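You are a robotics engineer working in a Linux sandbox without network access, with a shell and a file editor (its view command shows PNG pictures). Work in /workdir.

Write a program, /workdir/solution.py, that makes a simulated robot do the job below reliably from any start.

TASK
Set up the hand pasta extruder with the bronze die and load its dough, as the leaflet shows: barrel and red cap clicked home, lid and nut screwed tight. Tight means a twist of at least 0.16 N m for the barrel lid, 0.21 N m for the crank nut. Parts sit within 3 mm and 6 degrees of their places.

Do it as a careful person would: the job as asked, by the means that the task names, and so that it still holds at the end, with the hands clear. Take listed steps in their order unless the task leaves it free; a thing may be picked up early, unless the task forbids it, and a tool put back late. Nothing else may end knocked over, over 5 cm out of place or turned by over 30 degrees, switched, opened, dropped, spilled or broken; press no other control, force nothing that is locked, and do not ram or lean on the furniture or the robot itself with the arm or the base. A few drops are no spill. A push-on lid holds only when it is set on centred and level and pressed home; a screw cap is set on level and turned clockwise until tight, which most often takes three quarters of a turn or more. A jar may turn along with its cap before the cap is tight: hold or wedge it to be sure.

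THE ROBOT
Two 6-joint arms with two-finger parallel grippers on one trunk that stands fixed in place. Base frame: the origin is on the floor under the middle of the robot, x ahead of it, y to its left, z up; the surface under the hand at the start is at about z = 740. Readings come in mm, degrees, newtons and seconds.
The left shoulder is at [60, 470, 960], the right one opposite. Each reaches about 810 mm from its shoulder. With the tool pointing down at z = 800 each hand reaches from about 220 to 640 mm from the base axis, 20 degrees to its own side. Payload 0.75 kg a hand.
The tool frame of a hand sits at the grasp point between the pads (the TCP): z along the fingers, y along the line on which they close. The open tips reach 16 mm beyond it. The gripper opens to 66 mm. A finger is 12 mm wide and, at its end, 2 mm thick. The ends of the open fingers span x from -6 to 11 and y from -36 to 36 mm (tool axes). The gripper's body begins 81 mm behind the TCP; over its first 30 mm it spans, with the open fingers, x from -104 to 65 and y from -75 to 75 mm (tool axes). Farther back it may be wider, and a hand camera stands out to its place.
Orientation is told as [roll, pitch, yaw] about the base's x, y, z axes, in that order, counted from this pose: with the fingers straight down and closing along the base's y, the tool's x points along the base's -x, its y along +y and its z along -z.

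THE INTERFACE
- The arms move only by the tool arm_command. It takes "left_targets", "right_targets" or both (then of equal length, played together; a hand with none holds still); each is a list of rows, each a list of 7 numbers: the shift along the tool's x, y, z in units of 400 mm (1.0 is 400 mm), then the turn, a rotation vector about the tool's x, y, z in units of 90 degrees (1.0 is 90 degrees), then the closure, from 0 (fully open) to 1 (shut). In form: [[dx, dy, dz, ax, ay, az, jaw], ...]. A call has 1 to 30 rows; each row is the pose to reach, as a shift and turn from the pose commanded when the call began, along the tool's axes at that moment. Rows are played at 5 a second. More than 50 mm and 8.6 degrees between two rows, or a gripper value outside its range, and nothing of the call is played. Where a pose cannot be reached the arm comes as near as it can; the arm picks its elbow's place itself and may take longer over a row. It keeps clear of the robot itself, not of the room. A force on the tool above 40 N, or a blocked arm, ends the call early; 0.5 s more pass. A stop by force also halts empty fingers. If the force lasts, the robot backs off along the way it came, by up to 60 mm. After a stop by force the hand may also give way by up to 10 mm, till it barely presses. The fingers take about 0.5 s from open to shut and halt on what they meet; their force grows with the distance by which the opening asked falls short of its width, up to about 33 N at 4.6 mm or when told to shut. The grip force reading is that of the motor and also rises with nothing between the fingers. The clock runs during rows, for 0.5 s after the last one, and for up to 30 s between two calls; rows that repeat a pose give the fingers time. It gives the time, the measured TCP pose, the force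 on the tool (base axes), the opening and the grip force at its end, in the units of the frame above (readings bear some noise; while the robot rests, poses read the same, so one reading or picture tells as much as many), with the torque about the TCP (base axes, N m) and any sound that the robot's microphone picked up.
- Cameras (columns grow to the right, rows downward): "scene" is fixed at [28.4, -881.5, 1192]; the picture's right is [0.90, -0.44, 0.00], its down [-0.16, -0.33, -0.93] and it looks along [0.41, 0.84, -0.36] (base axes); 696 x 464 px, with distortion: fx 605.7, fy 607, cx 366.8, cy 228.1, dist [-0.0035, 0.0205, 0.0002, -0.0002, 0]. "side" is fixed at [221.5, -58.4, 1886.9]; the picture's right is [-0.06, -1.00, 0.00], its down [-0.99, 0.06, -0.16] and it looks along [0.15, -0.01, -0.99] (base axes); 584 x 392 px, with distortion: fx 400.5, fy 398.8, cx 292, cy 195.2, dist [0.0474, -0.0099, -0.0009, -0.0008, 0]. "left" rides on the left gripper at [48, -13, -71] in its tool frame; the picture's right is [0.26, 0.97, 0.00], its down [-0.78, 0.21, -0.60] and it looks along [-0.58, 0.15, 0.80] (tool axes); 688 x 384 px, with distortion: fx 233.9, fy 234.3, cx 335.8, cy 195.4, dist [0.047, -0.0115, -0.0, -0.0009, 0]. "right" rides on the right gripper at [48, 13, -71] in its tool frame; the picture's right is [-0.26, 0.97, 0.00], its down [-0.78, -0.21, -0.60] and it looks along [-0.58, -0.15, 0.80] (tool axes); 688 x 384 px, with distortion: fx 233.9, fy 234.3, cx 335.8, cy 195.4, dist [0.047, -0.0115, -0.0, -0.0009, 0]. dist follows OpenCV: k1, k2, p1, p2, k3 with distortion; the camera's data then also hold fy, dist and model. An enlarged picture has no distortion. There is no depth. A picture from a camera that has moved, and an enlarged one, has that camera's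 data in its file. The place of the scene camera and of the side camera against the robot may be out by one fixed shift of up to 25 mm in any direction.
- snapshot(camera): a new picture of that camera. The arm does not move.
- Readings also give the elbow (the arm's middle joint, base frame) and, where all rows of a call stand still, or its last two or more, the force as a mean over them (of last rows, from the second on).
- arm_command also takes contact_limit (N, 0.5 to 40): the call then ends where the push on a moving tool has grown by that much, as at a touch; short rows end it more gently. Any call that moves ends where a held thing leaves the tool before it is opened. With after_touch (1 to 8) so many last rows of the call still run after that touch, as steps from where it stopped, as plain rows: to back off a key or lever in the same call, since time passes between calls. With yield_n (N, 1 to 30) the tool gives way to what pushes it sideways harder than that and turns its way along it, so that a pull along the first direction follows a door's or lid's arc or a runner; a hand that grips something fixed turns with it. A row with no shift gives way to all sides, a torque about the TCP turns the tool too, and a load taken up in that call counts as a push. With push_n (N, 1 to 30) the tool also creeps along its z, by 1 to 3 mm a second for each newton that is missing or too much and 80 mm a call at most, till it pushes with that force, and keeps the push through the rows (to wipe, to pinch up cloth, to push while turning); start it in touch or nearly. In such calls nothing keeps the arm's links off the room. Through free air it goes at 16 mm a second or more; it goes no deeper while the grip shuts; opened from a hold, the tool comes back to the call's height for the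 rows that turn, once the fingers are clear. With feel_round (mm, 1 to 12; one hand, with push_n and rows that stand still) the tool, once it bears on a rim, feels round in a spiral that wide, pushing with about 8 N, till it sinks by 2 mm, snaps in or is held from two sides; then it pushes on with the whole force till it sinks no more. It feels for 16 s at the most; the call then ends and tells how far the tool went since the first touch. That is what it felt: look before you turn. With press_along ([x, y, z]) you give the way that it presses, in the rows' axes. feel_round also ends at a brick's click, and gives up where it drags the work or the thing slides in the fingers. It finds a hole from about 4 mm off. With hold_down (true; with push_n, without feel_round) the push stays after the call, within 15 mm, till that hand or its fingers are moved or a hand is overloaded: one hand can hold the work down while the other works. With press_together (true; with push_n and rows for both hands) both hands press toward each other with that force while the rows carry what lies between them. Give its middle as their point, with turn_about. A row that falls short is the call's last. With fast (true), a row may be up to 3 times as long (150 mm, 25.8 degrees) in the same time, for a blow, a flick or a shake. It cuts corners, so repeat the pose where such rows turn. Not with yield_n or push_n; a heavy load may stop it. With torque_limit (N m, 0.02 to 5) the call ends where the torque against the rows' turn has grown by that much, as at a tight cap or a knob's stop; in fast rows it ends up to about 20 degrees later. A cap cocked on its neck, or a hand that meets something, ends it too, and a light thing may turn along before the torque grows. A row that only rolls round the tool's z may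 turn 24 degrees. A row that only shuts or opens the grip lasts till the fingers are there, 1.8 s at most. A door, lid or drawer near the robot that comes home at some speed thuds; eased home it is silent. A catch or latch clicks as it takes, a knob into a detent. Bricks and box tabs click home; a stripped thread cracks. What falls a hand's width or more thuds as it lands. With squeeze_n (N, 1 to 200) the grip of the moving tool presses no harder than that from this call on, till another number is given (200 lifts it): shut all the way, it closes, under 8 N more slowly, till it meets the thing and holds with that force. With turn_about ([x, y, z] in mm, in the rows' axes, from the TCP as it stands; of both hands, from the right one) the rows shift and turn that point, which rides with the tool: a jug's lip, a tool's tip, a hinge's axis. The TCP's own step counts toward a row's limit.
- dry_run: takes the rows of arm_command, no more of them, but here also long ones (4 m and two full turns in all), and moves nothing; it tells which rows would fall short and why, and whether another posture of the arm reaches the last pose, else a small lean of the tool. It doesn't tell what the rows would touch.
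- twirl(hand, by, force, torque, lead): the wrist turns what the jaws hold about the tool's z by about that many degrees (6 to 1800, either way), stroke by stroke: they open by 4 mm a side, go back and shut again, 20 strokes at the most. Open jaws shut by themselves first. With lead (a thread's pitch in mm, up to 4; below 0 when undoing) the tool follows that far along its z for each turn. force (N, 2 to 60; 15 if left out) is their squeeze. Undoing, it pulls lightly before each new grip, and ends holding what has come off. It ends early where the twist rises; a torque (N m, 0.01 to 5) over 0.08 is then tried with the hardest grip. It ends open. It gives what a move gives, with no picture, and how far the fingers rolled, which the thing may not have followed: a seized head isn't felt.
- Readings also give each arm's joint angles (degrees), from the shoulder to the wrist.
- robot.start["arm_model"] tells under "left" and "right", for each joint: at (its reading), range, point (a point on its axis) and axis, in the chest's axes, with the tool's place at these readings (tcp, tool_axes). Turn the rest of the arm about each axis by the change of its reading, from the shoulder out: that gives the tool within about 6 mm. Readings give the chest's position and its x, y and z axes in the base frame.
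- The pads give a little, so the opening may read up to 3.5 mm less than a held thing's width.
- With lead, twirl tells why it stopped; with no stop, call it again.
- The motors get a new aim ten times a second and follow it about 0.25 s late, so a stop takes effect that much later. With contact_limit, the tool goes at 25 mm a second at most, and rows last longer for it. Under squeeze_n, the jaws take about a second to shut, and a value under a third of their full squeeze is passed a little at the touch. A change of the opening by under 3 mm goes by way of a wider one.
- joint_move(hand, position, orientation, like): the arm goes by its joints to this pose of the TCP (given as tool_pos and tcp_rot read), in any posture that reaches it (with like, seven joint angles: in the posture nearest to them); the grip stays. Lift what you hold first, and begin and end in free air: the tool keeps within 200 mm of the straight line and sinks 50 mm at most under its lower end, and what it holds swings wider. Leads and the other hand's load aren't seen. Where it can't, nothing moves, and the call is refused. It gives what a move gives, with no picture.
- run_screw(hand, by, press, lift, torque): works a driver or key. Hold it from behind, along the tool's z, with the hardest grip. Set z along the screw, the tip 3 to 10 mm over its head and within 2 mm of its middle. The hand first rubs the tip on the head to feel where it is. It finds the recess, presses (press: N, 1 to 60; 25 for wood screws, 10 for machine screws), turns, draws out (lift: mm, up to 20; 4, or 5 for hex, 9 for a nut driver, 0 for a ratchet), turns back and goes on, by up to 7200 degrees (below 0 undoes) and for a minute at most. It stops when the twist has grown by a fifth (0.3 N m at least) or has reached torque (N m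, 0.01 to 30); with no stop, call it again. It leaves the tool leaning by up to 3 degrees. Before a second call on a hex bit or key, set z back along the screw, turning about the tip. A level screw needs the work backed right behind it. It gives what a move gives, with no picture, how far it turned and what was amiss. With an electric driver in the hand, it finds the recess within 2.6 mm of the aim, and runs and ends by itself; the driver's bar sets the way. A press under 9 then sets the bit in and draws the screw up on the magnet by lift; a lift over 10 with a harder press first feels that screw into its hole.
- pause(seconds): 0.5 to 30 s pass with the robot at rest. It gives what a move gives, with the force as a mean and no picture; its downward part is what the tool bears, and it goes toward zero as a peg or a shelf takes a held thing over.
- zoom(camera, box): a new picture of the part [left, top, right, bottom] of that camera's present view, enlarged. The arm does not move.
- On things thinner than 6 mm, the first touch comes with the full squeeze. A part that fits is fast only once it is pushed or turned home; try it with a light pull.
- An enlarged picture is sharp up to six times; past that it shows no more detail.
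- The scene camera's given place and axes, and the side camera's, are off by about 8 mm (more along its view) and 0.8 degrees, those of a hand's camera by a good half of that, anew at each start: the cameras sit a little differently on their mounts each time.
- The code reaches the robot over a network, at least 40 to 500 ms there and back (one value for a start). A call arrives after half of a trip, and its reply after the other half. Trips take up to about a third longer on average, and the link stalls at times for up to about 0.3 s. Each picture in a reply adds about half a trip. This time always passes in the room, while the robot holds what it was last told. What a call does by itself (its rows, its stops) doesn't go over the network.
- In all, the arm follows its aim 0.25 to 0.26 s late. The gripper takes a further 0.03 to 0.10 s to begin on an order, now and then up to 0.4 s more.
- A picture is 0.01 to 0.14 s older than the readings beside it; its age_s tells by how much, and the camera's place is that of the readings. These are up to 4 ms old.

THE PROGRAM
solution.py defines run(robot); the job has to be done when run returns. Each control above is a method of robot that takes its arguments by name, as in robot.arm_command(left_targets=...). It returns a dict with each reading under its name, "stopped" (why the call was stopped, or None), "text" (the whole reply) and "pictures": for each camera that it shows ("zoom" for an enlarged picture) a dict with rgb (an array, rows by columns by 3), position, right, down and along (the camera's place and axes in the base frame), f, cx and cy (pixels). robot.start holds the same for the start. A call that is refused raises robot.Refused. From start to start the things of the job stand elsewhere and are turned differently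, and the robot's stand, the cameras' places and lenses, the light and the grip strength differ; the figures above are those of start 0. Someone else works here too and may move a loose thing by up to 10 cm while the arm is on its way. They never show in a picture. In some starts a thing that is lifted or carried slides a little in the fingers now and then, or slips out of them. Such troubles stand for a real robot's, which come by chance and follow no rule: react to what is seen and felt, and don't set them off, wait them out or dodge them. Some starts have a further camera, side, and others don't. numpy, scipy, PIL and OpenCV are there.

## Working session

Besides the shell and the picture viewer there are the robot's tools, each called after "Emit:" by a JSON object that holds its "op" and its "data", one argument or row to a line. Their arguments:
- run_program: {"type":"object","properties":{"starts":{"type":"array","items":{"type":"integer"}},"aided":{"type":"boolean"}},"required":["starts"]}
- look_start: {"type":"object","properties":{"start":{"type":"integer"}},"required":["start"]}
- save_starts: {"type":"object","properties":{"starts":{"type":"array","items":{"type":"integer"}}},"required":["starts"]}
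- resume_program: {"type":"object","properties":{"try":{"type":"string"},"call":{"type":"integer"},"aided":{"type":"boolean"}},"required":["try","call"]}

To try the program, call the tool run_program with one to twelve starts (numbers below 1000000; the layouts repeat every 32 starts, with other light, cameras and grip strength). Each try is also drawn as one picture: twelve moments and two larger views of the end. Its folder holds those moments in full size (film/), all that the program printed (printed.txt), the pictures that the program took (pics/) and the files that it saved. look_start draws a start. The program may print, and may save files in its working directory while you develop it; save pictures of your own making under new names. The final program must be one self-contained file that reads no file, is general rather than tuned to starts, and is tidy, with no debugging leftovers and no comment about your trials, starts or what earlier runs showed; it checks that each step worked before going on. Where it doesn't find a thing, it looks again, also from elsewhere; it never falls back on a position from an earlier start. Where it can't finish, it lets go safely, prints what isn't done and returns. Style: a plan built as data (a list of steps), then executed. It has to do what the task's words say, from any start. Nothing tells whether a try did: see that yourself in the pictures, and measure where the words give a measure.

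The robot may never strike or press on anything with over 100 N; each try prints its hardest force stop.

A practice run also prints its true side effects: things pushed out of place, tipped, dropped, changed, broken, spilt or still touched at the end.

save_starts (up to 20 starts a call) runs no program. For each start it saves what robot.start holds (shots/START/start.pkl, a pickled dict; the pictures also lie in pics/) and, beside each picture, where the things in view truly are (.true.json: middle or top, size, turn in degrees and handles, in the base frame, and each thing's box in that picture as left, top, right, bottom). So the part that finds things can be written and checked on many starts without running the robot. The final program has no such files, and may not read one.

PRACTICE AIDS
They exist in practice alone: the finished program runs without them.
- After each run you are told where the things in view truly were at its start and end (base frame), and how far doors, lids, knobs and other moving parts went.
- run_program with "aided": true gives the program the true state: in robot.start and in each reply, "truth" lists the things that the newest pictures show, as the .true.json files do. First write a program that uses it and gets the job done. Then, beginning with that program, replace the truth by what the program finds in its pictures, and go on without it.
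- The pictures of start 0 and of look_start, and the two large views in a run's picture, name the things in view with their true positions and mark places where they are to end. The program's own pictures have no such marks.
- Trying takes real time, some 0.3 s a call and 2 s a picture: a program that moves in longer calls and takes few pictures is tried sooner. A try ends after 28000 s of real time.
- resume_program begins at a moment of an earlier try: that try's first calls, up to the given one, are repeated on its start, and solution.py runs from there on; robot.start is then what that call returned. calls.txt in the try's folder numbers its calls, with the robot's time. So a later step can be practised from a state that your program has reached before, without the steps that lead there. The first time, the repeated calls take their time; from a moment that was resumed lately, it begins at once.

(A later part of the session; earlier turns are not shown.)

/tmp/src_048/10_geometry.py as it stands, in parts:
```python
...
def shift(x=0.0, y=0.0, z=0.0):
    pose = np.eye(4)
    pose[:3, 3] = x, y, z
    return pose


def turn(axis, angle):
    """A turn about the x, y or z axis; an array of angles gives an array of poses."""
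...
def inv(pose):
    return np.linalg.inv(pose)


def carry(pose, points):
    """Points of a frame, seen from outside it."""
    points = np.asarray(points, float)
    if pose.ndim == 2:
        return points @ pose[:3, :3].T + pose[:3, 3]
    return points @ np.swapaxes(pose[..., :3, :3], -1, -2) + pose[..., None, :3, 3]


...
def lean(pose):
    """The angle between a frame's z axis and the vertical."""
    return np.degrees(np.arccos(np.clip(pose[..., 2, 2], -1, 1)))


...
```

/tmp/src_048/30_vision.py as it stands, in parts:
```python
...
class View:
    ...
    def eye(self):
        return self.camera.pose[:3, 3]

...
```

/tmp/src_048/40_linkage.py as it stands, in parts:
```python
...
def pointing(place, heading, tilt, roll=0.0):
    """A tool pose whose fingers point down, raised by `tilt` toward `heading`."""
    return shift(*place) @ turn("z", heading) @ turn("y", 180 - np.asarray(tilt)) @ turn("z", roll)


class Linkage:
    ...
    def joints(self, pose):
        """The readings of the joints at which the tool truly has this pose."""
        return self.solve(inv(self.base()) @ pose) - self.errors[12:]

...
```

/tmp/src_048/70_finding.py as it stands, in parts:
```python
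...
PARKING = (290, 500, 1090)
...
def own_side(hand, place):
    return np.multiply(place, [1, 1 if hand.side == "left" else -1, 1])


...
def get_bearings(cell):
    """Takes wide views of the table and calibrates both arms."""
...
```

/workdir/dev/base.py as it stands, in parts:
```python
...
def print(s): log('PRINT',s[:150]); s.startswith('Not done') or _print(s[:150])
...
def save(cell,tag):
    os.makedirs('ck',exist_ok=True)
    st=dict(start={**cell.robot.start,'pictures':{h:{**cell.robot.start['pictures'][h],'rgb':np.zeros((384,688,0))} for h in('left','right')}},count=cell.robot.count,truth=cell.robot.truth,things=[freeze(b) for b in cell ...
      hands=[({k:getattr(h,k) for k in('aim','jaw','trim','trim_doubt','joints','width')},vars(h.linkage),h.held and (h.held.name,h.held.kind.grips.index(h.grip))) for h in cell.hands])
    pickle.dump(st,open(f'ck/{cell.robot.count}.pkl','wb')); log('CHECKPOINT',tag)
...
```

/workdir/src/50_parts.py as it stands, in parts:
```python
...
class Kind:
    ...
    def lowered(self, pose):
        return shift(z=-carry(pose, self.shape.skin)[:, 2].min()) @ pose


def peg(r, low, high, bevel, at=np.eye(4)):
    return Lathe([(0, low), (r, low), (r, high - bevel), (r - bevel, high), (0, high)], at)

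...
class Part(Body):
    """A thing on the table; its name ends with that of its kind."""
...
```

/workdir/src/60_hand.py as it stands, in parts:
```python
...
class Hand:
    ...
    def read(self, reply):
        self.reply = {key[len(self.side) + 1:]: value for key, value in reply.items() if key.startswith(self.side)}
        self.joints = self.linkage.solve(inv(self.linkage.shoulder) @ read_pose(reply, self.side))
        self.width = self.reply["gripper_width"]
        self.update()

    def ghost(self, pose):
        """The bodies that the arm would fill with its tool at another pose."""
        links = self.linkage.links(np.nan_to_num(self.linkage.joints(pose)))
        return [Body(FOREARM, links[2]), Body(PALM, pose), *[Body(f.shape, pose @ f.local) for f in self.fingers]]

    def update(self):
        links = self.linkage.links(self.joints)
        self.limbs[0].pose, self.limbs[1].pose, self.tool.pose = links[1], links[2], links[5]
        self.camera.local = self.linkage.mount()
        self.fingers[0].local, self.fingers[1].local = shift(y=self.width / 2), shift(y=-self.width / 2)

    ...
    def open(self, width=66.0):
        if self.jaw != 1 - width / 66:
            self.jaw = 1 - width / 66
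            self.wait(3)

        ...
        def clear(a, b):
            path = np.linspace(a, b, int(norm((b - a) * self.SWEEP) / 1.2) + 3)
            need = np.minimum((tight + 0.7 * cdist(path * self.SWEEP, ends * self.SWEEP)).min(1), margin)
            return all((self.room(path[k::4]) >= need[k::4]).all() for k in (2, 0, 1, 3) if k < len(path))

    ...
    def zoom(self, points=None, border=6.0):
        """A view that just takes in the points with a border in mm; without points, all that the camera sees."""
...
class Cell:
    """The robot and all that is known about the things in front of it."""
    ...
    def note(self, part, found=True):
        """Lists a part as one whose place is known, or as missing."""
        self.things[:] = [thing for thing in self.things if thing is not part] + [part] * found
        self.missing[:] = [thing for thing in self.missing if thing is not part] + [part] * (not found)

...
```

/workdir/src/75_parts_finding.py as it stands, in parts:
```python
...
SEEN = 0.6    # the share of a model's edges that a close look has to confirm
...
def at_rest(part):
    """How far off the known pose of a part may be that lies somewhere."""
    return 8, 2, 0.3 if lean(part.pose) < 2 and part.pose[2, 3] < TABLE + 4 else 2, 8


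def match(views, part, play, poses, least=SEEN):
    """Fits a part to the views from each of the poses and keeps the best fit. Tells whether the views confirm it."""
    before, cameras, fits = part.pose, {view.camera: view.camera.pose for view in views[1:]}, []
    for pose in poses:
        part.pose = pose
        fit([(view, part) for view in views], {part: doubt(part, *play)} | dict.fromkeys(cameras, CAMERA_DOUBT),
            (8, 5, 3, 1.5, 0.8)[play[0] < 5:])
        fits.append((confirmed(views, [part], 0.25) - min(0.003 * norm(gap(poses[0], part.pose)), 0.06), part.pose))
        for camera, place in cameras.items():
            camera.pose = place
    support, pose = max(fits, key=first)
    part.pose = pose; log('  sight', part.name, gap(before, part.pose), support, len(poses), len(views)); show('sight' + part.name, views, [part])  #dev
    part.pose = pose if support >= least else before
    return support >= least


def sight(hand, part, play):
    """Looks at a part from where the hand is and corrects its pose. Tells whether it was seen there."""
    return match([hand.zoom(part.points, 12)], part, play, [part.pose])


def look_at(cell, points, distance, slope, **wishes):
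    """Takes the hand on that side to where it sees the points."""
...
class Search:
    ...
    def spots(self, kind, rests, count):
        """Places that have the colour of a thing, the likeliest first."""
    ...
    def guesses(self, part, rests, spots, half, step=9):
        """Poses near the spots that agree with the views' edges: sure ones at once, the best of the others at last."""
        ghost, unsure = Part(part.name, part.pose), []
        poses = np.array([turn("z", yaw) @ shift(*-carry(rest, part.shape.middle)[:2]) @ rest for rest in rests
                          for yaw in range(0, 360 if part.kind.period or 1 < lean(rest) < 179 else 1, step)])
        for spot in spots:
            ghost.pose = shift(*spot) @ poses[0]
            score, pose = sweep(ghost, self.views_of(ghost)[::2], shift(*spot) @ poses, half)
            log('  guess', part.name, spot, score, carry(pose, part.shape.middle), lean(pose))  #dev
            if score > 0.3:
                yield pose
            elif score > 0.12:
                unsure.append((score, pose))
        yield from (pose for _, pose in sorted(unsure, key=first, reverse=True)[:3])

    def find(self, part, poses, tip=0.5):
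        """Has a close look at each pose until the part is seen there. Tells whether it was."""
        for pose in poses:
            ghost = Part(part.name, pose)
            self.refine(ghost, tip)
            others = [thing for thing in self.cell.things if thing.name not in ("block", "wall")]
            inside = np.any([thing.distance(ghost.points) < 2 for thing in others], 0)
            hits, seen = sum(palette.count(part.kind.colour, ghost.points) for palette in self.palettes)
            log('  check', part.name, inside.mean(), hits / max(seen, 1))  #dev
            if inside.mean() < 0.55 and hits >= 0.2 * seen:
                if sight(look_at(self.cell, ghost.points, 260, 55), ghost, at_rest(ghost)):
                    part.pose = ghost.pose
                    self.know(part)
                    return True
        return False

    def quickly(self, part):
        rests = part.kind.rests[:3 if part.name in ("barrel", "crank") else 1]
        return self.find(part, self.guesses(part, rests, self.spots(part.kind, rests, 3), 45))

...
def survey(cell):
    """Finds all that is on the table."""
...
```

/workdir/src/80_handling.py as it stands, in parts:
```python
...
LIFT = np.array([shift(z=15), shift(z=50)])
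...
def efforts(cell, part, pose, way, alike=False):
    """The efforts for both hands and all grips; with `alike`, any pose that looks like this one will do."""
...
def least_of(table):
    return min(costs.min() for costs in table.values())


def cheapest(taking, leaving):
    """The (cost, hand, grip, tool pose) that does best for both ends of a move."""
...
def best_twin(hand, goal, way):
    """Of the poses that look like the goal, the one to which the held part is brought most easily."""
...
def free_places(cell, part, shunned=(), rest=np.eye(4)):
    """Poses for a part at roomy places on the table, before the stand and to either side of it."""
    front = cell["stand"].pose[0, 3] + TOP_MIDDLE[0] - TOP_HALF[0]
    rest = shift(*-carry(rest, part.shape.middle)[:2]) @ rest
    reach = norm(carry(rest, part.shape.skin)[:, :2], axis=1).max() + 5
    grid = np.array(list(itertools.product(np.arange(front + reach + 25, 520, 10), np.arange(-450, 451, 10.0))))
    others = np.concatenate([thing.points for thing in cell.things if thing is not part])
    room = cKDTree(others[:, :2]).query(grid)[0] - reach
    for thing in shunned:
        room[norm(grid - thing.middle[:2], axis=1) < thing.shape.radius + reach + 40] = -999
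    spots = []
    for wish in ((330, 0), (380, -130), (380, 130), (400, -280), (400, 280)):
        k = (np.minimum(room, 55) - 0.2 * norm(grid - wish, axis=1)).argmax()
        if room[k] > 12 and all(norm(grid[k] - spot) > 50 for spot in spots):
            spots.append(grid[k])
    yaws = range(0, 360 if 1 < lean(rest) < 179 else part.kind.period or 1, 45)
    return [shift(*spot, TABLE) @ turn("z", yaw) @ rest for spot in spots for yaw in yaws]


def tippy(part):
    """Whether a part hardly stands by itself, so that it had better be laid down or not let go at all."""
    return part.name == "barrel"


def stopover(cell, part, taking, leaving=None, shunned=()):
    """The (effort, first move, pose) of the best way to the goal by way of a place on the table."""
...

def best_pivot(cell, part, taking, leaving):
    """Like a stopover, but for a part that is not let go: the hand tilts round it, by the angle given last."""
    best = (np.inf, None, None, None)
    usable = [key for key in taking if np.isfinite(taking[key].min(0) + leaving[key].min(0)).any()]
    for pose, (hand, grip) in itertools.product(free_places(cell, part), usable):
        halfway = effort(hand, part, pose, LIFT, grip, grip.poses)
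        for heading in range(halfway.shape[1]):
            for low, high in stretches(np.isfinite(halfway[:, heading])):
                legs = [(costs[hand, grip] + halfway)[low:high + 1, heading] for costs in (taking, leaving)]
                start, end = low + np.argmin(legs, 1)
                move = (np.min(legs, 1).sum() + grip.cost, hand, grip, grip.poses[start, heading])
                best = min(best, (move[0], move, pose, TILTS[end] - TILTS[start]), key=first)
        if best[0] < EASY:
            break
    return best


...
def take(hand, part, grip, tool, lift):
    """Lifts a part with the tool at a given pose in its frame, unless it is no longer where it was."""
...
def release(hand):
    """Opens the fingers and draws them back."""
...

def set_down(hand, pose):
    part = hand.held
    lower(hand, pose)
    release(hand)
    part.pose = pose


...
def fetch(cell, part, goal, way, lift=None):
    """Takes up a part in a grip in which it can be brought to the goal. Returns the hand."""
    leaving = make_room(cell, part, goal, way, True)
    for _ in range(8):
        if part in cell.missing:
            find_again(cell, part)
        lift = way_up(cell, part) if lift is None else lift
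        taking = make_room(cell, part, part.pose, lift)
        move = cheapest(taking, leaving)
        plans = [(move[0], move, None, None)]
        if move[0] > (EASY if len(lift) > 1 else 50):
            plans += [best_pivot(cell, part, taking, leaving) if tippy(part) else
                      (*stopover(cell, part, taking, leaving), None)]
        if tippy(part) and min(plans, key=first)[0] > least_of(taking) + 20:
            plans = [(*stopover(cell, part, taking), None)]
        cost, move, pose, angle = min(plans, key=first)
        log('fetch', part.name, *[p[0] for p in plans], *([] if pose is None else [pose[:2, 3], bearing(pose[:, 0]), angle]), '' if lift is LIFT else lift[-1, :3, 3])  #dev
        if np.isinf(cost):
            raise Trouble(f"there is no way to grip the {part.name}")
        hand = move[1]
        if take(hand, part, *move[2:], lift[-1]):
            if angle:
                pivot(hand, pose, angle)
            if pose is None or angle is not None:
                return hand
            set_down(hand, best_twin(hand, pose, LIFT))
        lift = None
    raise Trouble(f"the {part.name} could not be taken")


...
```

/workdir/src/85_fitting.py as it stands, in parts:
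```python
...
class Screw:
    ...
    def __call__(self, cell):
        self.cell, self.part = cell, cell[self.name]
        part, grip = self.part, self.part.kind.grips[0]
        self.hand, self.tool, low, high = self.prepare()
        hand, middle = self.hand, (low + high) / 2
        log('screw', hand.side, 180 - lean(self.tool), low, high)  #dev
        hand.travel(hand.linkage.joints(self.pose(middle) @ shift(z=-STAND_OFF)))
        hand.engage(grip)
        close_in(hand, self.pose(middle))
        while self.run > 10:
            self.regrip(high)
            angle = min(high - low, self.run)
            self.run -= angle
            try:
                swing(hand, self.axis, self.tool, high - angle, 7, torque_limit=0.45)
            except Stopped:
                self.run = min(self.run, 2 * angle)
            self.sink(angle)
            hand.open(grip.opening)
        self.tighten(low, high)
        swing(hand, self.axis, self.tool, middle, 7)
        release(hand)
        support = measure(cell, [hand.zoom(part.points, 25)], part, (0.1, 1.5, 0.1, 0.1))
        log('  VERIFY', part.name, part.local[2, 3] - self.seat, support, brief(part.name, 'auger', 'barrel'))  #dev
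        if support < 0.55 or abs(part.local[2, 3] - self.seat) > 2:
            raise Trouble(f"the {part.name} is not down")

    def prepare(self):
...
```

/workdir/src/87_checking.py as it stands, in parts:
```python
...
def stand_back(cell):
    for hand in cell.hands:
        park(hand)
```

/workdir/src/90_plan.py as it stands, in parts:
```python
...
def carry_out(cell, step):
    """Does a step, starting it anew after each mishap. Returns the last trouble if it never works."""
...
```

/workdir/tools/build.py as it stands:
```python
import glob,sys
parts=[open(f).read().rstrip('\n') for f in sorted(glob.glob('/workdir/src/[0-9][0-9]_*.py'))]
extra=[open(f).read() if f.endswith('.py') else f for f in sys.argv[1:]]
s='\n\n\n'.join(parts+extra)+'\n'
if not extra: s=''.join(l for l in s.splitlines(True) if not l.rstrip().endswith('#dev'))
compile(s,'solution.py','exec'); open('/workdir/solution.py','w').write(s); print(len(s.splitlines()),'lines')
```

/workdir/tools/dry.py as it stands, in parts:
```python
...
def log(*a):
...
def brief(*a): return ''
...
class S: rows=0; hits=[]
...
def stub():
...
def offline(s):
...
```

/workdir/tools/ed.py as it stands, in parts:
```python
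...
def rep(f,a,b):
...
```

```bash
cd /workdir && python3 - <<'E'
exec(open('tools/ed.py').read())
rep(80,'''def best_pivot(cell''','''def turnover(cell, part, taking):
    """Like a stopover, for an overturned part: it is let go where it tips onto its foot, or else laid on its side."""
    best = (np.inf, None, None)
    sides = [rest for rest in part.kind.rests if 45 < lean(rest) < lean(part.pose) - 30]
    for rest in [part.kind.lowered(turn("y", 35))] + sides:
        for pose in free_places(cell, part, rest=rest):
            move = cheapest(taking, efforts(cell, part, pose, LIFT, True))
            best = min(best, (move[0] + lean(rest) / 10, move, pose), key=first)
    return best


def best_pivot(cell''')
rep(80,'''        if tippy(part) and min(plans, key=first)[0] > least_of(taking) + 20:
            plans = [(*stopover(cell, part, taking), None)]
''','''        if min(plans, key=first)[0] > least_of(taking) + 20:
            if tippy(part):
                plans = [(*stopover(cell, part, taking), None)]
            elif lean(part.pose) > 60:
                plans += [(*turnover(cell, part, taking), None)]
''')
rep(80,'''    release(hand)
    part.pose = pose


def pivot''','''    release(hand)
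    part.pose = pose
    hand.cell.note(part, found=bool(lean(pose) < 5 or tippy(part)))


def pivot''')
rep(80,'''def set_down(hand, pose):
''','''def set_down(hand, pose):
    """Leaves the held part at a pose on the table. If it may tip or roll from there, it is listed as missing."""
''')
rep(75,'''    def find(self, part, poses, tip=0.5):''','''    def way_round(self, ghost):
        """Decides by two close views which way up a part lies. Tells whether they confirm it in any."""
        points, middle, poses = ghost.points, ghost.middle[:2], []
        views = [look_at(self.cell, points, 190, slope).zoom(points, 15) for slope in (70, 35)]
        for rest in ghost.kind.rests:
            yaws = np.arange(0, 360 if ghost.kind.period or 1 < lean(rest) < 179 else 1, 5)
            turned = shift(*middle, points[:, 2].min()) @ turn("z", yaws) @ centred(ghost, rest)
            likeness = np.abs(np.einsum("kij,ij->kj", turned[:, :3, :3], ghost.pose[:3, :3]))
            poses += list(np.roll(turned, -likeness[:, 0 if ghost.kind.period else 2:].sum(1).argmax(), 0)[::9])
        return match(views, ghost, (6, 4, 2, 15), poses + [ghost.pose])

    def find(self, part, poses, tip=0.5, fallen=False):''')
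rep(75,'''                if sight(look_at(self.cell, ghost.points, 260, 55), ghost, at_rest(ghost)):
                    part.pose''','''                view = look_at(self.cell, ghost.points, 260, 55).zoom(ghost.points, 12)
                if match([view], ghost, at_rest(ghost), [ghost.pose], 0.4 if fallen else SEEN) and (
                        not fallen or self.way_round(ghost)):
                    part.pose''')
rep(75,'''        rests = part.kind.rests
        return self.find(part, self.guesses(part, rests, self.spots(part.kind, rests, 5 - len(spots)) + list(spots), 66))''','''        spots = self.spots(part.kind, part.kind.rests, 5 - len(spots)) + list(spots)
        return self.find(part, self.guesses(part, part.kind.rests, spots, 66), fallen=len(part.kind.rests) > 1)''')
rep(75,'''turn("z", yaw) @ shift(*-carry(rest, part.shape.middle)[:2]) @ rest for rest in rests''','''turn("z", yaw) @ centred(part, rest) for rest in rests''')
rep(80,'''    rest = shift(*-carry(rest, part.shape.middle)[:2]) @ rest
''','''    rest = centred(part, rest)
''')
rep(75,'''def match(views''','''def centred(part, rest):
    """A resting pose, shifted so that the part's middle is over the origin."""
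    return shift(*-carry(rest, part.shape.middle)[:2]) @ rest


def match(views''')
E
cat src/55_search.py | sed -n 1,104p
```

```text
# ---------------------------------------------------------------- searching by colour

# Ranges of lightness, warmth and greenness (logarithmic), counted from those of the table's wood.
COLOURS = {
    "plain": ((-1.5, 3), (-1.4, -0.28), (-0.15, 0.1)),
    "pale": ((0.1, 3), (-1.4, -0.33), (-0.15, 0.1)),
    "black": ((-3, -0.05), (-1.4, -0.28), (-0.15, 0.1)),
    "slate": ((-0.8, 0.65), (-1.4, -0.48), (-0.15, 0.1)),
    "red": ((-1.5, 1), (0, 2), (-2, -0.22)),
    "yellow": ((0.1, 2), (-0.25, 0.32), (0.09, 0.4)),
    "bronze": ((-1, 0.9), (0.22, 1.2), (0.05, 0.4)),
    "beech": ((0.25, 1.3), (-0.2, 0.2), (-0.02, 0.09)),
    "floury": ((0.3, 2), (-0.7, 0.2), (-0.1, 0.1)),
}
LEVELS = np.array([2, 7, 13, 20, 30, 42, 56, 72, 90, 110, 135, 160.0])


class Palette:
    """Which pixels of a view have which colour. Left out are the robot and, given the stand, all beyond the table."""

    def __init__(self, view, stand=None):
        self.view = view
        columns, rows = (np.arange(4, n, 8) for n in view.size)
        rays = view.rays(np.stack(np.meshgrid(columns, rows), -1)).reshape(-1, 3)
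        ends = view.eye + rays * ((view.eye[2] - TABLE) / np.maximum(-rays[:, 2:], 0.1))
        robot = [screen for screen in view.screens if not isinstance(screen, Part)]
        free = cv2.erode(np.uint8(~screened(ends, view.eye, robot)).reshape(len(rows), -1), None)
        if stand:
            free *= (np.abs(carry(inv(stand.pose), ends)[:, :2] - TOP_MIDDLE) < TOP_HALF).all(1).reshape(free.shape)
        self.free = cv2.resize(free * 255, tuple(view.size), interpolation=cv2.INTER_NEAREST)
        shades = np.log(cv2.GaussianBlur(view.rgb.astype(np.float32), (0, 0), 0.7) + 8)
        shades = shades @ np.float32([[0.3, 1, -0.5], [0.55, 0, 1], [0.15, -1, -0.5]])
        wood = shades[np.ix_(rows, columns)].reshape(-1, 3)
        wood = wood[(free.ravel() > 0) & (np.abs(wood[:, 1] - 0.55) < 0.3) & on_table(ends)]
        wood = np.median(wood, 0) if len(wood) > 20 else np.array([4.4, 0.47, 0.02])
        self.masks = {name: cv2.inRange(shades, *(np.array(ranges).T + wood)) & self.free
                      for name, ranges in COLOURS.items()}

    def leave_out(self, thing):
        """Strikes out the pixels of a thing that is known, but for vivid colours that it does not have."""
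        kept = () if thing.name == "leaflet" else {"red", "yellow", "bronze"} - {thing.kind.colour}
        for solid in thing.shape.solids:
            pixels, depth = self.view.project(carry(thing.pose, solid.skin))
            if (depth > 20).any():
                outline = cv2.convexHull(np.int32(pixels[depth > 20].round()))
                for mask in [self.free] + [mask for colour, mask in self.masks.items() if colour not in kept]:
                    cv2.polylines(cv2.fillConvexPoly(mask, outline, 0), [outline], True, 0, 3)

    def count(self, colour, points):
        """How many of the points have the colour, and how many are seen at all."""
        pixels = self.view.project(points)[0]
        where = tuple(np.int32(pixels[self.view.shows(pixels)] + 0.5).T[::-1])
        return np.count_nonzero([self.masks[colour][where], (self.masks[colour] | self.free)[where]], axis=1)

    def levels(self, colour, corner, cell, size):
        """For each cell of a grid and each height: whether it has the colour, and whether it is seen at all."""
        lens = np.array([[self.view.f, 0, self.view.centre[0]], [0, self.view.f, self.view.centre[1]], [0, 0, 1]])
        picture = np.dstack([self.masks[colour], self.masks[colour] | self.free])
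        layers = []
        for z in LEVELS:
            plane = [[cell, 0, corner[0]], [0, cell, corner[1]], [0, 0, TABLE + z], [0, 0, 1]]
            mapping = lens @ inv(self.view.camera.pose)[:3] @ plane
            ahead = np.add.outer(np.arange(size[1]) * mapping[2, 1], np.arange(size[0]) * mapping[2, 0]) > -mapping[2, 2]
            layers.append(cv2.warpPerspective(picture, mapping, size, flags=cv2.WARP_INVERSE_MAP) * ahead[..., None])
        return np.array(layers, np.uint16)


def on_table(points):
    return (np.abs(points[..., :2] - WORK_MIDDLE) < WORK_HALF).all(-1)


def places(kind, rest, palettes, middle=WORK_MIDDLE, half=WORK_HALF, count=4):
    """Likely (score, pose) of a thing that rests on the table in a given way, best first."""
    cell = 5.0 if kind.shape.radius > 95 else 2.5
    rest = shift(*-carry(rest, kind.shape.middle)[:2]) @ rest
    pad = int((kind.shape.radius + 6 * cell) / cell)
    size = np.int32(2 * np.ones(2) * half / cell) + 1
    corner = np.asarray(middle)[:2] - half
    hits = sum(palette.levels(kind.colour, corner - pad * cell, cell, tuple(size + 2 * pad)) for palette in palettes)
    votes = np.int16(100 * (hits[..., 0] + np.float32(20)) / (hits[..., 1] + np.float32(100)))

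    random = np.random.default_rng(0)
    skin = carry(rest, random.permutation(kind.shape.skin)[:2500])
    skin = skin[skin[:, 2] < LEVELS[-1] + 12]
    around = random.choice(skin, 900) + 3 * cell * unit(random.normal(size=(900, 3)) * [1, 1, 0])
    inside, around = skin[:50], np.resize(around[cdist(around[:, :2], skin[:, :2]).min(1) > 2 * cell], (50, 3))
    points, signs = np.r_[inside, around], [1] * len(inside) + [-1] * len(around)
    layers = np.abs(points[:, 2:] - LEVELS).argmin(1)
    period = 360 if lean(rest) > 1 else kind.period
    yaws = np.arange(0, period or 1, 6 if kind.shape.radius > 60 else 12)
    best, which = np.zeros(size[::-1], np.int16), np.zeros(size[::-1], np.int16)
    for yaw in yaws:
        total = np.zeros_like(best)
        for (i, j), k, sign in zip(np.int32(carry(turn("z", yaw), points)[:, :2] / cell + pad + 0.5), layers, signs):
            (np.add if sign > 0 else np.subtract)(total, votes[k, j:j + size[1], i:i + size[0]], total)
        which[total > best] = yaw
        best = np.maximum(best, total)
    found = []
    for _ in range(count):
        j, i = np.unravel_index(best.argmax(), best.shape)
        found.append((best[j, i] / 100 / len(inside),
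                      shift(*(corner + cell * np.array([i, j])), TABLE) @ turn("z", float(which[j, i])) @ rest))
        cv2.circle(best, (int(i), int(j)), int(min(kind.shape.radius, 30) / cell), 0, -1)
    return found
```

```bash
cd /workdir && python3 - <<'E'
exec(open('tools/ed.py').read())
s=open('src/75_parts_finding.py').read()
a=s.index('    def way_round'); b=s.index('    def find(self')
s=s[:a]+'''    def way_round(self, ghost):
        """Decides by two close views which way round a part lies. Tells whether they confirm it in any."""
        points, spot = ghost.points, shift(*ghost.middle[:2], ghost.points[:, 2].min())
        views = [look_at(self.cell, points, 190, slope).zoom(points, 15) for slope in (70, 35)]
        rivals = [] if ghost.kind.period else spot @ all_ways(ghost.kind, ghost.kind.rests, 30)
        return match(views, ghost, (6, 4, 2, 15), [*rivals, *spot @ turn("z", (0, 180)) @ inv(spot) @ ghost.pose])

'''+s[b:]
a=s.index('        poses = np.array([turn("z", yaw) @ centred'); b=s.index('        for spot in spots:\n            ghost.pose')
s=s[:a]+s[b:]
s=s.replace("ghost, unsure = Part(part.name, part.pose), []","ghost, unsure, poses = Part(part.name, part.pose), [], all_ways(part.kind, rests, step)")
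a=s.index('def centred'); b=s.index('def match(')
s=s[:a]+'''def all_ways(kind, rests, step):
    """The resting poses, turned all round by steps, with the thing's middle over the origin."""
    return np.array([turn("z", yaw) @ kind.centred(rest) for rest in rests
                     for yaw in range(0, 360 if kind.period or 1 < lean(rest) < 179 else 1, step)])


'''+s[b:]
open('src/75_parts_finding.py','w').write(s)
rep(80,'rest = centred(part, rest)','rest = part.kind.centred(rest)')
rep(55,'rest = shift(*-carry(rest, kind.shape.middle)[:2]) @ rest','rest = kind.centred(rest)')
rep(50,'''        return shift(z=-carry(pose, self.shape.skin)[:, 2].min()) @ pose
''','''        return shift(z=-carry(pose, self.shape.skin)[:, 2].min()) @ pose

    def centred(self, pose):
        return shift(*-carry(pose, self.shape.middle)[:2]) @ pose
''')
E
cat > dev/e9.py <<'E'
def experiment(robot):
    n=int(os.getcwd().split('start')[-1].split('_')[0])
    names={0:('cap','lid'),2:('nut','die'),5:('funnel','pusher'),3:('die','cap'),7:('wire arm','nut'),8:('crank','auger')}[n%32]
    cell=Cell(robot); get_bearings(cell); survey(cell); save(cell,'survey')
    for name in names:
        part=cell[name]
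        def upset(cell):
            # bring it lying, then overturned
            rests=sorted(part.kind.rests,key=lean)
            for rest in (rests[1],rests[-2 if name=='die' and n%32==3 else -1])[:1+(lean(rests[-1])>100)]:
                for _ in range(3):
                    if part in cell.missing: find_again(cell,part); log('FOUND',name,lean(part.pose),part.middle,brief(name))
                    if lean(part.pose)>lean(rest)-10: break
                    taking=efforts(cell,part,part.pose,LIFT)
                    c,move,pose=min([(m[0],m,p) for p in free_places(cell,part,rest=rest) for m in [cheapest(taking,efforts(cell,part,p,LIFT,True))]],key=first)
                    log('UPSET',name,lean(rest),c)
                    if np.isinf(c): return
                    if take(move[1],part,*move[2:],LIFT[-1]):
                        set_down(move[1],best_twin(move[1],pose,LIFT)); break
        def right(cell):
            if part in cell.missing: find_again(cell,part); log('FOUND',name,lean(part.pose),part.middle,brief(name))
            goal=free_places(cell,part,[part])[0]
            hand=fetch(cell,part,goal,LIFT); set_down(hand,best_twin(hand,goal,LIFT)); sight(hand,part,at_rest(part)); print('RIGHTED '+brief(name))
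        for step in (upset,right):
            log('STEP',name,step.__name__); t=carry_out(cell,step); save(cell,name)
            if t: print(f'{name} {step.__name__}: {t}')
    stand_back(cell)
E
cat > /tmp/t4.py <<'E'
import sys; sys.argv=['x']
exec(open('/workdir/tools/dry.py').read().split("if __name")[0])
stub()
def find_again(cell,part):
    if lean(part.pose)<50: part.pose=shift(*part.middle[:2],740)@part.kind.centred(np.eye(4))
    cell.note(part)
cell=offline(0); keep=list(cell.things)
for n in ('wire arm','die','cap','funnel','auger','lid','crank','nut','pusher'):
    p=cell[n]; home=p.pose
    for r in p.kind.rests[1:]:
        p.pose=free_places(cell,p,rest=r)[0]; LOG.clear(); S.hits=[]; t=time.process_time(); e=''
        try:
            h=fetch(cell,p,home,LIFT); release(h)
        except Trouble as x: e=str(x)
        p.pose=home
        for h in cell.hands: h.tried.clear(); h.held=None; h.joints=h.linkage.joints(pointing(own_side(h,PARKING),0,10)); h.update()
        print(n,'%.0f'%lean(r),'%.0fs'%(time.process_time()-t),e,[l[6+len(n):30+len(n)] for l in LOG if l.startswith('fetch')],set(S.hits),flush=True)
E
OMP_NUM_THREADS=1 timeout 550 python3 /tmp/t4.py 2>&1 | cut -c1-250
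```

```text
wire arm 144 27s there is no way to grip the wire arm [' inf inf 15.0 [ 503.9 -3', ' inf inf '] set()
wire arm 90 23s there is no way to grip the wire arm [' inf inf 14.2 [ 567.1 -2', ' inf inf '] set()
die 90 6s  [' 10.1 11.4 '] set()
die 143 40s  [' inf inf 16.6 [ 413.4 -2', ' 4.0 '] set()
die 180 49s  [' inf inf 17.6 [ 400.  -1', ' 3.7 '] set()
cap 90 28s  [' inf inf 7.7 [ 487.4 -17', ' 1.6 '] set()
cap 180 44s  [' inf inf 18.8 [ 422.2 -2', ' 20.5 22.0 '] set()
funnel 82 1s  [' 6.3 '] set()
funnel 180 50s  [' inf inf 17.3 [ 468.9 -2', ' inf 3.9 [335.6 -10. ] 0', ' 1.1 '] set()
auger 90 2s  [' 4.8 '] set()
auger 90 2s  [' 5.0 '] set()
auger 90 2s  [' 5.1 '] set()
auger 90 1s  [' 6.4 '] set()
lid 90 19s  [' inf inf 5.6 [335.  273.', ' 9.2 10.7 '] set()
lid 180 21s  [' inf inf 12.1 [329.2 295', ' 7.8 '] set()
crank 90 0s  [' 1.5 '] set()
crank 90 21s there is no way to grip the crank [' inf inf 39.6 [ 480.7 -2', ' inf inf '] set()
crank 154 38s there is no way to grip the crank [' inf inf 40.3 [ 561.9 -2', ' inf inf 9.6 [ 518.9 -20', ' inf inf '] set()
nut 90 25s  [' inf inf 5.8 [ 402.6 -28', ' 1.9 '] set()
nut 180 40s  [' inf inf 18.1 [ 396.5 -2', ' 4.5 '] set()
pusher 86 1s  [' inf 4.0 [337.5 -10. ] 0', ' 0.7 '] set()
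pusher 86 1s  [' inf 8.8 [337.5 -10. ] 0', ' 0.7 '] set()
pusher 90 1s  [' inf 5.6 [337.5 -10. ] 0', ' 0.7 '] set()
pusher 90 3s  [' inf 9.6 [337.5 -10. ] 9', ' 0.8 '] set()
```

```bash
cd /workdir && sed -i "s/for n in ('wire arm','die'.*/for n in ('wire arm','crank'):/; s/h=fetch(cell,p,home,LIFT)/h=fetch(cell,p,cell['stand'].pose@(POST@shift(z=52.2)@turn('z',164.5) if n=='wire arm' else shift(z=246)@turn('z',125)),np.array([shift(z=15),shift(z=56)]))/" /tmp/t4.py && OMP_NUM_THREADS=1 timeout 550 python3 /tmp/t4.py 2>&1 | cut -c1-250; python3 tools/build.py dev/base.py dev/e9.py
```

```text
wire arm 144 25s  [' inf inf 15.0 [ 503.9 -3', ' 7.1 '] set()
wire arm 90 25s  [' inf 27.1 14.2 [ 567.1 -', ' 7.5 '] set()
crank 90 1s  [' 3.7 '] set()
crank 90 34s  [' inf 32.0 39.6 [ 530.1 -', ' 3.2 '] set()
crank 154 21s  [' 9.8 inf '] set()
2762 lines
```

Emit:
{"op": "run_program", "data": {
  "starts": [0,2,3,5,7,9,10,11],
  "aided": true
}}

```text
start 0: the program ran to its end; ended at 785 s after 313 calls; force stops 0; side effects: none; picture: runs/049_start0/film.png
truly, at the start (base frame, mm): small floured pan middle [315.0, 118.0, 750.0], turned -175.0 degrees; swing wire arm middle [401.0, 437.0, 751.0], turned 90.0 degrees; bronze rigatoni die middle [390.0, -184.0, 751.0], turned -165.0 degrees; hopper funnel middle [523.0, 204.0, 758.0], turned -82.0 degrees; feed auger middle [610.0, -134.0, 834.0], turned 101.0 degrees; extruder crank middle [293.0, -325.0, 751.0], turned -83.0 degrees; firm dough ball middle [590.0, 276.0, 754.0], turned -146.0 degrees; firm dough ball middle [431.0, 226.0, 754.0], turned -3.0 degrees; loop pusher middle [449.0, 318.0, 786.0], turned 86.0 degrees; post cap middle [273.0, -41.0, 748.0], turned -165.0 degrees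; extruder barrel middle [562.0, -469.0, 815.0], turned 85.0 degrees; barrel lid middle [629.0, 41.0, 755.0], turned 176.0 degrees; crank nut middle [389.0, -353.0, 749.0], turned -50.0 degrees; steel spaghetti die middle [306.0, -115.0, 751.0], turned -90.0 degrees; extruder stand middle [481.0, 6.0, 785.0], turned -90.0 degrees; dough board middle [521.0, 315.0, 744.0], turned -90.0 degrees
truly, at the end (base frame, mm): small floured pan middle [315.0, 118.0, 750.0], turned -175.0 degrees; swing wire arm middle [401.0, 437.0, 751.0], turned 90.0 degrees; bronze rigatoni die middle [390.0, -184.0, 751.0], turned -165.0 degrees; hopper funnel middle [523.0, 204.0, 758.0], turned -82.0 degrees; feed auger middle [610.0, -134.0, 834.0], turned 101.0 degrees; extruder crank middle [291.0, -386.0, 751.0], turned -83.0 degrees; firm dough ball middle [590.0, 276.0, 754.0], turned -146.0 degrees; firm dough ball middle [431.0, 226.0, 754.0], turned -3.0 degrees; loop pusher middle [449.0, 318.0, 786.0], turned 86.0 degrees; post cap middle [325.0, -13.0, 748.0], turned 177.0 degrees; extruder barrel middle [562.0, -469.0, 815.0], turned 85.0 degrees; barrel lid middle [285.0, -206.0, 755.0], turned -8.0 degrees; crank nut middle [389.0, -353.0, 749.0], turned -50.0 degrees
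RIGHTED cap[325, -13, 748] y177 t0
RIGHTED lid[285, -206, 755] y-8 t0

start 2: the program ran to its end; ended at 779 s after 311 calls; force stops 0; side effects: none; picture: runs/049_start2/film.png
truly, at the start (base frame, mm): small floured pan middle [348.0, 285.0, 750.0], turned -85.0 degrees; swing wire arm middle [348.0, 537.0, 751.0], turned 21.0 degrees; bronze rigatoni die middle [310.0, -129.0, 751.0], turned 92.0 degrees; hopper funnel middle [574.0, 291.0, 758.0], turned -11.0 degrees; feed auger middle [517.0, -45.0, 834.0], turned -23.0 degrees; extruder crank middle [401.0, -144.0, 751.0], turned -93.0 degrees; firm dough ball middle [446.0, 383.0, 754.0], turned 76.0 degrees; firm dough ball middle [674.0, 394.0, 754.0], turned -126.0 degrees; loop pusher middle [279.0, 422.0, 786.0], turned 153.0 degrees; post cap middle [501.0, 260.0, 748.0], turned 165.0 degrees; extruder barrel middle [482.0, -298.0, 815.0], turned 90.0 degrees; barrel lid middle [320.0, 163.0, 755.0], turned 158.0 degrees; crank nut middle [292.0, -214.0, 749.0], turned 46.0 degrees; steel spaghetti die middle [306.0, -15.0, 751.0], turned -90.0 degrees; extruder stand middle [481.0, 106.0, 785.0], turned -90.0 degrees; dough board middle [521.0, 415.0, 744.0], turned -90.0 degrees
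truly, at the end (base frame, mm): small floured pan middle [348.0, 285.0, 750.0], turned -85.0 degrees; swing wire arm middle [348.0, 537.0, 751.0], turned 21.0 degrees; bronze rigatoni die middle [299.0, -120.0, 751.0], turned -100.0 degrees; hopper funnel middle [574.0, 291.0, 758.0], turned -11.0 degrees; feed auger middle [517.0, -45.0, 834.0], turned -23.0 degrees; extruder crank middle [401.0, -144.0, 751.0], turned -93.0 degrees; firm dough ball middle [446.0, 383.0, 754.0], turned 76.0 degrees; firm dough ball middle [674.0, 394.0, 754.0], turned -126.0 degrees; loop pusher middle [279.0, 422.0, 786.0], turned 153.0 degrees; post cap middle [501.0, 260.0, 748.0], turned 165.0 degrees; extruder barrel middle [482.0, -298.0, 815.0], turned 90.0 degrees; barrel lid middle [320.0, 163.0, 755.0], turned 158.0 degrees; crank nut middle [331.0, 73.0, 749.0], turned -92.0 degrees; dough board middle [521.0, 415.0, 744.0], turned -90.0 degrees
RIGHTED nut[331, 73, 749] y-92 t0
RIGHTED die[299, -120, 751] y-100 t0

start 3: the program ran to its end; ended at 1128 s after 455 calls; force stops 0; side effects: none; picture: runs/049_start3/film.png
truly, at the start (base frame, mm): small floured pan middle [365.0, 166.0, 750.0], turned 71.0 degrees; swing wire arm middle [390.0, 351.0, 751.0], turned 89.0 degrees; bronze rigatoni die middle [287.0, -51.0, 751.0], turned -91.0 degrees; hopper funnel middle [310.0, 296.0, 758.0], turned -169.0 degrees; feed auger middle [468.0, -426.0, 834.0], turned 52.0 degrees; extruder crank middle [302.0, -370.0, 751.0], turned -71.0 degrees; firm dough ball middle [596.0, 185.0, 754.0], turned -15.0 degrees; firm dough ball middle [294.0, 29.0, 754.0], turned -45.0 degrees; loop pusher middle [511.0, 357.0, 786.0], turned 74.0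 degrees; post cap middle [340.0, -52.0, 748.0], turned 164.0 degrees; extruder barrel middle [707.0, -350.0, 815.0], turned -27.0 degrees; barrel lid middle [626.0, -209.0, 755.0], turned -83.0 degrees; crank nut middle [404.0, -299.0, 749.0], turned -158.0 degrees; steel spaghetti die middle [306.0, -165.0, 751.0], turned -90.0 degrees; extruder stand middle [481.0, -44.0, 785.0], turned -90.0 degrees; dough board middle [521.0, 265.0, 744.0], turned -90.0 degrees
truly, at the end (base frame, mm): small floured pan middle [365.0, 166.0, 750.0], turned 71.0 degrees; swing wire arm middle [390.0, 351.0, 751.0], turned 89.0 degrees; bronze rigatoni die middle [279.0, -40.0, 751.0], turned -116.0 degrees; hopper funnel middle [310.0, 296.0, 758.0], turned -169.0 degrees; feed auger middle [468.0, -426.0, 834.0], turned 52.0 degrees; extruder crank middle [302.0, -370.0, 751.0], turned -71.0 degrees; firm dough ball middle [596.0, 185.0, 754.0], turned -15.0 degrees; firm dough ball middle [294.0, 29.0, 754.0], turned -45.0 degrees; loop pusher middle [511.0, 357.0, 786.0], turned 74.0 degrees; post cap middle [343.0, -8.0, 748.0], turned -117.0 degrees; extruder barrel middle [707.0, -350.0, 815.0], turned -27.0 degrees; barrel lid middle [626.0, -209.0, 755.0], turned -83.0 degrees; crank nut middle [404.0, -299.0, 749.0], turned -158.0 degrees
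RIGHTED die[279, -40, 751] y-116 t0
RIGHTED cap[343, -8, 748] y-117 t0

start 5: the program ran to its end; ended at 643 s after 262 calls; force stops 0; side effects: none; picture: runs/049_start5/film.png
truly, at the start (base frame, mm): small floured pan middle [305.0, 146.0, 750.0], turned 3.0 degrees; swing wire arm middle [363.0, 387.0, 751.0], turned -175.0 degrees; bronze rigatoni die middle [328.0, -186.0, 751.0], turned 86.0 degrees; hopper funnel middle [529.0, 190.0, 758.0], turned -77.0 degrees; feed auger middle [420.0, -417.0, 834.0], turned -65.0 degrees; extruder crank middle [428.0, -253.0, 751.0], turned -72.0 degrees; firm dough ball middle [450.0, 191.0, 754.0], turned 155.0 degrees; firm dough ball middle [316.0, 299.0, 754.0], turned -140.0 degrees; loop pusher middle [621.0, 347.0, 786.0], turned 180.0 degrees; post cap middle [462.0, -157.0, 748.0], turned -81.0 degrees; extruder barrel middle [673.0, -287.0, 815.0], turned -50.0 degrees; barrel lid middle [311.0, -318.0, 755.0], turned -148.0 degrees; crank nut middle [339.0, -20.0, 749.0], turned -146.0 degrees; steel spaghetti die middle [306.0, -115.0, 751.0], turned -90.0 degrees; extruder stand middle [481.0, 6.0, 785.0], turned -90.0 degrees; dough board middle [521.0, 315.0, 744.0], turned -90.0 degrees
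truly, at the end (base frame, mm): small floured pan middle [305.0, 146.0, 750.0], turned 3.0 degrees; swing wire arm middle [363.0, 387.0, 751.0], turned -175.0 degrees; bronze rigatoni die middle [328.0, -186.0, 751.0], turned 86.0 degrees; hopper funnel middle [286.0, 16.0, 758.0], turned 119.0 degrees; feed auger middle [420.0, -417.0, 834.0], turned -65.0 degrees; extruder crank middle [428.0, -253.0, 751.0], turned -72.0 degrees; firm dough ball middle [450.0, 191.0, 754.0], turned 155.0 degrees; firm dough ball middle [316.0, 299.0, 754.0], turned -140.0 degrees; loop pusher middle [401.0, -156.0, 786.0], turned -179.0 degrees; post cap middle [462.0, -157.0, 748.0], turned -81.0 degrees; extruder barrel middle [673.0, -287.0, 815.0], turned -50.0 degrees; barrel lid middle [311.0, -318.0, 755.0], turned -148.0 degrees; crank nut middle [339.0, -20.0, 749.0], turned -146.0 degrees
RIGHTED funnel[286, 16, 758] y119 t0
RIGHTED pusher[401, -156, 786] y-179 t0

start 7: the program ran to its end; ended at 669 s after 289 calls; force stops 0; side effects: none; picture: runs/049_start7/film.png
truly, at the start (base frame, mm): small floured pan middle [375.0, 212.0, 750.0], turned -75.0 degrees; swing wire arm middle [352.0, 379.0, 751.0], turned -160.0 degrees; bronze rigatoni die middle [343.0, -347.0, 751.0], turned -166.0 degrees; hopper funnel middle [508.0, 465.0, 758.0], turned -154.0 degrees; feed auger middle [605.0, -206.0, 834.0], turned 51.0 degrees; extruder crank middle [444.0, -335.0, 751.0], turned -101.0 degrees; firm dough ball middle [522.0, 313.0, 762.0], turned 63.0 degrees; firm dough ball middle [665.0, 111.0, 754.0], turned 142.0 degrees; loop pusher middle [633.0, 216.0, 786.0], turned -66.0 degrees; post cap middle [370.0, 104.0, 748.0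], turned -25.0 degrees; extruder barrel middle [691.0, -373.0, 815.0], turned 168.0 degrees; barrel lid middle [432.0, -217.0, 755.0], turned -73.0 degrees; crank nut middle [347.0, -230.0, 749.0], turned -116.0 degrees; steel spaghetti die middle [356.0, -115.0, 751.0], turned -90.0 degrees; extruder stand middle [531.0, 6.0, 785.0], turned -90.0 degrees; dough board middle [539.0, 285.0, 744.0], turned -110.0 degrees
truly, at the end (base frame, mm): small floured pan middle [375.0, 212.0, 750.0], turned -75.0 degrees; swing wire arm middle [381.0, 386.0, 761.0], turned -47.0 degrees; bronze rigatoni die middle [343.0, -347.0, 751.0], turned -166.0 degrees; hopper funnel middle [508.0, 465.0, 758.0], turned -154.0 degrees; feed auger middle [605.0, -206.0, 834.0], turned 51.0 degrees; extruder crank middle [444.0, -335.0, 751.0], turned -101.0 degrees; firm dough ball middle [522.0, 313.0, 762.0], turned 63.0 degrees; firm dough ball middle [665.0, 111.0, 754.0], turned 142.0 degrees; loop pusher middle [633.0, 216.0, 786.0], turned -66.0 degrees; post cap middle [370.0, 104.0, 748.0], turned -25.0 degrees; extruder barrel middle [691.0, -373.0, 815.0], turned 168.0 degrees; barrel lid middle [432.0, -217.0, 755.0], turned -73.0 degrees; crank nut middle [330.0, -1.0, 749.0], turned -142.0 degrees
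wire arm right: list index out of range
RIGHTED nut[330, -1, 749] y-142 t0

start 9: the program ran to its end; ended at 2161 s after 981 calls; force stops 0; side effects: none; picture: runs/049_start9/film.png
truly, at the start (base frame, mm): small floured pan middle [359.0, 157.0, 750.0], turned 113.0 degrees; swing wire arm middle [357.0, 334.0, 751.0], turned 5.0 degrees; bronze rigatoni die middle [294.0, -259.0, 751.0], turned -21.0 degrees; hopper funnel middle [301.0, -64.0, 758.0], turned 133.0 degrees; feed auger middle [595.0, -207.0, 834.0], turned 84.0 degrees; extruder crank middle [424.0, -365.0, 751.0], turned -111.0 degrees; firm dough ball middle [584.0, 116.0, 754.0], turned 13.0 degrees; firm dough ball middle [529.0, 378.0, 754.0], turned 93.0 degrees; loop pusher middle [432.0, 477.0, 786.0], turned 70.0 degrees; post cap middle [391.0, -243.0, 748.0], turned -82.0 degrees; extruder barrel middle [631.0, -453.0, 815.0], turned 135.0 degrees; barrel lid middle [367.0, -524.0, 755.0], turned -119.0 degrees; crank nut middle [291.0, -360.0, 749.0], turned 24.0 degrees; extruder stand middle [481.0, -44.0, 785.0], turned -90.0 degrees; steel spaghetti die middle [306.0, -165.0, 751.0], turned -90.0 degrees; dough board middle [521.0, 265.0, 744.0], turned -90.0 degrees
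truly, at the end (base frame, mm): small floured pan middle [463.0, -51.0, 764.0], turned -90.0 degrees; swing wire arm middle [410.0, 68.0, 801.0], turned 165.0 degrees; bronze rigatoni die middle [470.0, -50.0, 820.0], turned -16.0 degrees; hopper funnel middle [470.0, -114.0, 932.0], turned 144.0 degrees; feed auger middle [471.0, -51.0, 925.0], turned 80.0 degrees; extruder crank middle [472.0, -7.0, 1018.0], turned 89.0 degrees; firm dough ball middle [468.0, -114.0, 890.0], turned 162.0 degrees; firm dough ball middle [470.0, -113.0, 861.0], turned 29.0 degrees; loop pusher middle [470.0, -114.0, 952.0], turned -90.0 degrees; post cap middle [471.0, 38.0, 821.0], turned -11.0 degrees; extruder barrel middle [471.0, -77.0, 892.0], turned -91.0 degrees; barrel lid middle [471.0, -51.0, 970.0], turned 21.0 degrees; crank nut middle [471.0, -50.0, 1017.0], turned -46.0 degrees
The extruder is set up and loaded.

start 10: the program ran to its end; ended at 2526 s after 959 calls; force stops 0; side effects: none; picture: runs/049_start10/film.png
truly, at the start (base frame, mm): small floured pan middle [421.0, 152.0, 750.0], turned -89.0 degrees; swing wire arm middle [356.0, 372.0, 751.0], turned -69.0 degrees; bronze rigatoni die middle [376.0, 6.0, 751.0], turned 119.0 degrees; hopper funnel middle [460.0, 280.0, 758.0], turned 21.0 degrees; feed auger middle [624.0, -459.0, 834.0], turned -168.0 degrees; extruder crank middle [428.0, -340.0, 751.0], turned -98.0 degrees; firm dough ball middle [361.0, 259.0, 754.0], turned -90.0 degrees; firm dough ball middle [685.0, 172.0, 754.0], turned 101.0 degrees; loop pusher middle [692.0, 278.0, 786.0], turned 133.0 degrees; post cap middle [368.0, -86.0, 748.0], turned -11.0 degrees; extruder barrel middle [538.0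, -425.0, 821.0], turned -90.0 degrees; barrel lid middle [320.0, -353.0, 755.0], turned 161.0 degrees; crank nut middle [401.0, -483.0, 749.0], turned 2.0 degrees; steel spaghetti die middle [356.0, -165.0, 751.0], turned -90.0 degrees; dough board middle [571.0, 265.0, 744.0], turned -90.0 degrees; extruder stand middle [531.0, -44.0, 785.0], turned -90.0 degrees
truly, at the end (base frame, mm): small floured pan middle [513.0, -49.0, 764.0], turned -90.0 degrees; swing wire arm middle [460.0, 69.0, 801.0], turned 164.0 degrees; bronze rigatoni die middle [521.0, -50.0, 820.0], turned 107.0 degrees; hopper funnel middle [521.0, -116.0, 932.0], turned -24.0 degrees; feed auger middle [520.0, -51.0, 925.0], turned 171.0 degrees; extruder crank middle [520.0, -8.0, 1018.0], turned 90.0 degrees; firm dough ball middle [522.0, -116.0, 861.0], turned -129.0 degrees; firm dough ball middle [522.0, -116.0, 889.0], turned 44.0 degrees; loop pusher middle [522.0, -114.0, 950.0], turned 92.0 degrees; post cap middle [521.0, 38.0, 821.0], turned 13.0 degrees; extruder barrel middle [521.0, -78.0, 892.0], turned -89.0 degrees; barrel lid middle [520.0, -52.0, 970.0], turned -74.0 degrees; crank nut middle [519.0, -50.0, 1017.0], turned 64.0 degrees; drying block middle [538.0, -353.0, 750.0], turned -90.0 degrees
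The extruder is set up and loaded.

start 11: the program ran to its end; ended at 2839 s after 1317 calls; force stops 0; side effects: none; picture: runs/049_start11/film.png
truly, at the start (base frame, mm): small floured pan middle [436.0, 243.0, 750.0], turned -100.0 degrees; swing wire arm middle [524.0, 561.0, 751.0], turned 167.0 degrees; bronze rigatoni die middle [416.0, 26.0, 751.0], turned -53.0 degrees; hopper funnel middle [411.0, 396.0, 758.0], turned 8.0 degrees; feed auger middle [725.0, -145.0, 834.0], turned -61.0 degrees; extruder crank middle [502.0, -269.0, 751.0], turned -70.0 degrees; firm dough ball middle [553.0, 435.0, 755.0], turned 45.0 degrees; firm dough ball middle [386.0, 144.0, 754.0], turned 159.0 degrees; loop pusher middle [660.0, 286.0, 786.0], turned -164.0 degrees; post cap middle [682.0, 210.0, 748.0], turned 82.0 degrees; extruder barrel middle [583.0, -420.0, 815.0], turned -176.0 degrees; barrel lid middle [517.0, -148.0, 755.0], turned 178.0 degrees; crank nut middle [366.0, -347.0, 749.0], turned 141.0 degrees; steel spaghetti die middle [406.0, -65.0, 751.0], turned -90.0 degrees; dough board middle [606.0, 408.0, 744.0], turned -83.0 degrees; extruder stand middle [581.0, 56.0, 785.0], turned -90.0 degrees
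truly, at the end (base frame, mm): small floured pan middle [563.0, 48.0, 764.0], turned 90.0 degrees; swing wire arm middle [510.0, 167.0, 801.0], turned 165.0 degrees; hopper funnel middle [572.0, -15.0, 932.0], turned -61.0 degrees; feed auger middle [572.0, 49.0, 925.0], turned -97.0 degrees; extruder crank middle [571.0, 93.0, 1018.0], turned 91.0 degrees; firm dough ball middle [569.0, -15.0, 861.0], turned 130.0 degrees; firm dough ball middle [570.0, -16.0, 891.0], turned 157.0 degrees; loop pusher middle [572.0, -15.0, 951.0], turned -90.0 degrees; post cap middle [571.0, 138.0, 821.0], turned 31.0 degrees; extruder barrel middle [571.0, 22.0, 892.0], turned -91.0 degrees; barrel lid middle [572.0, 48.0, 970.0], turned -127.0 degrees; crank nut middle [572.0, 50.0, 1017.0], turned -164.0 degrees
The extruder is set up and loaded.
```

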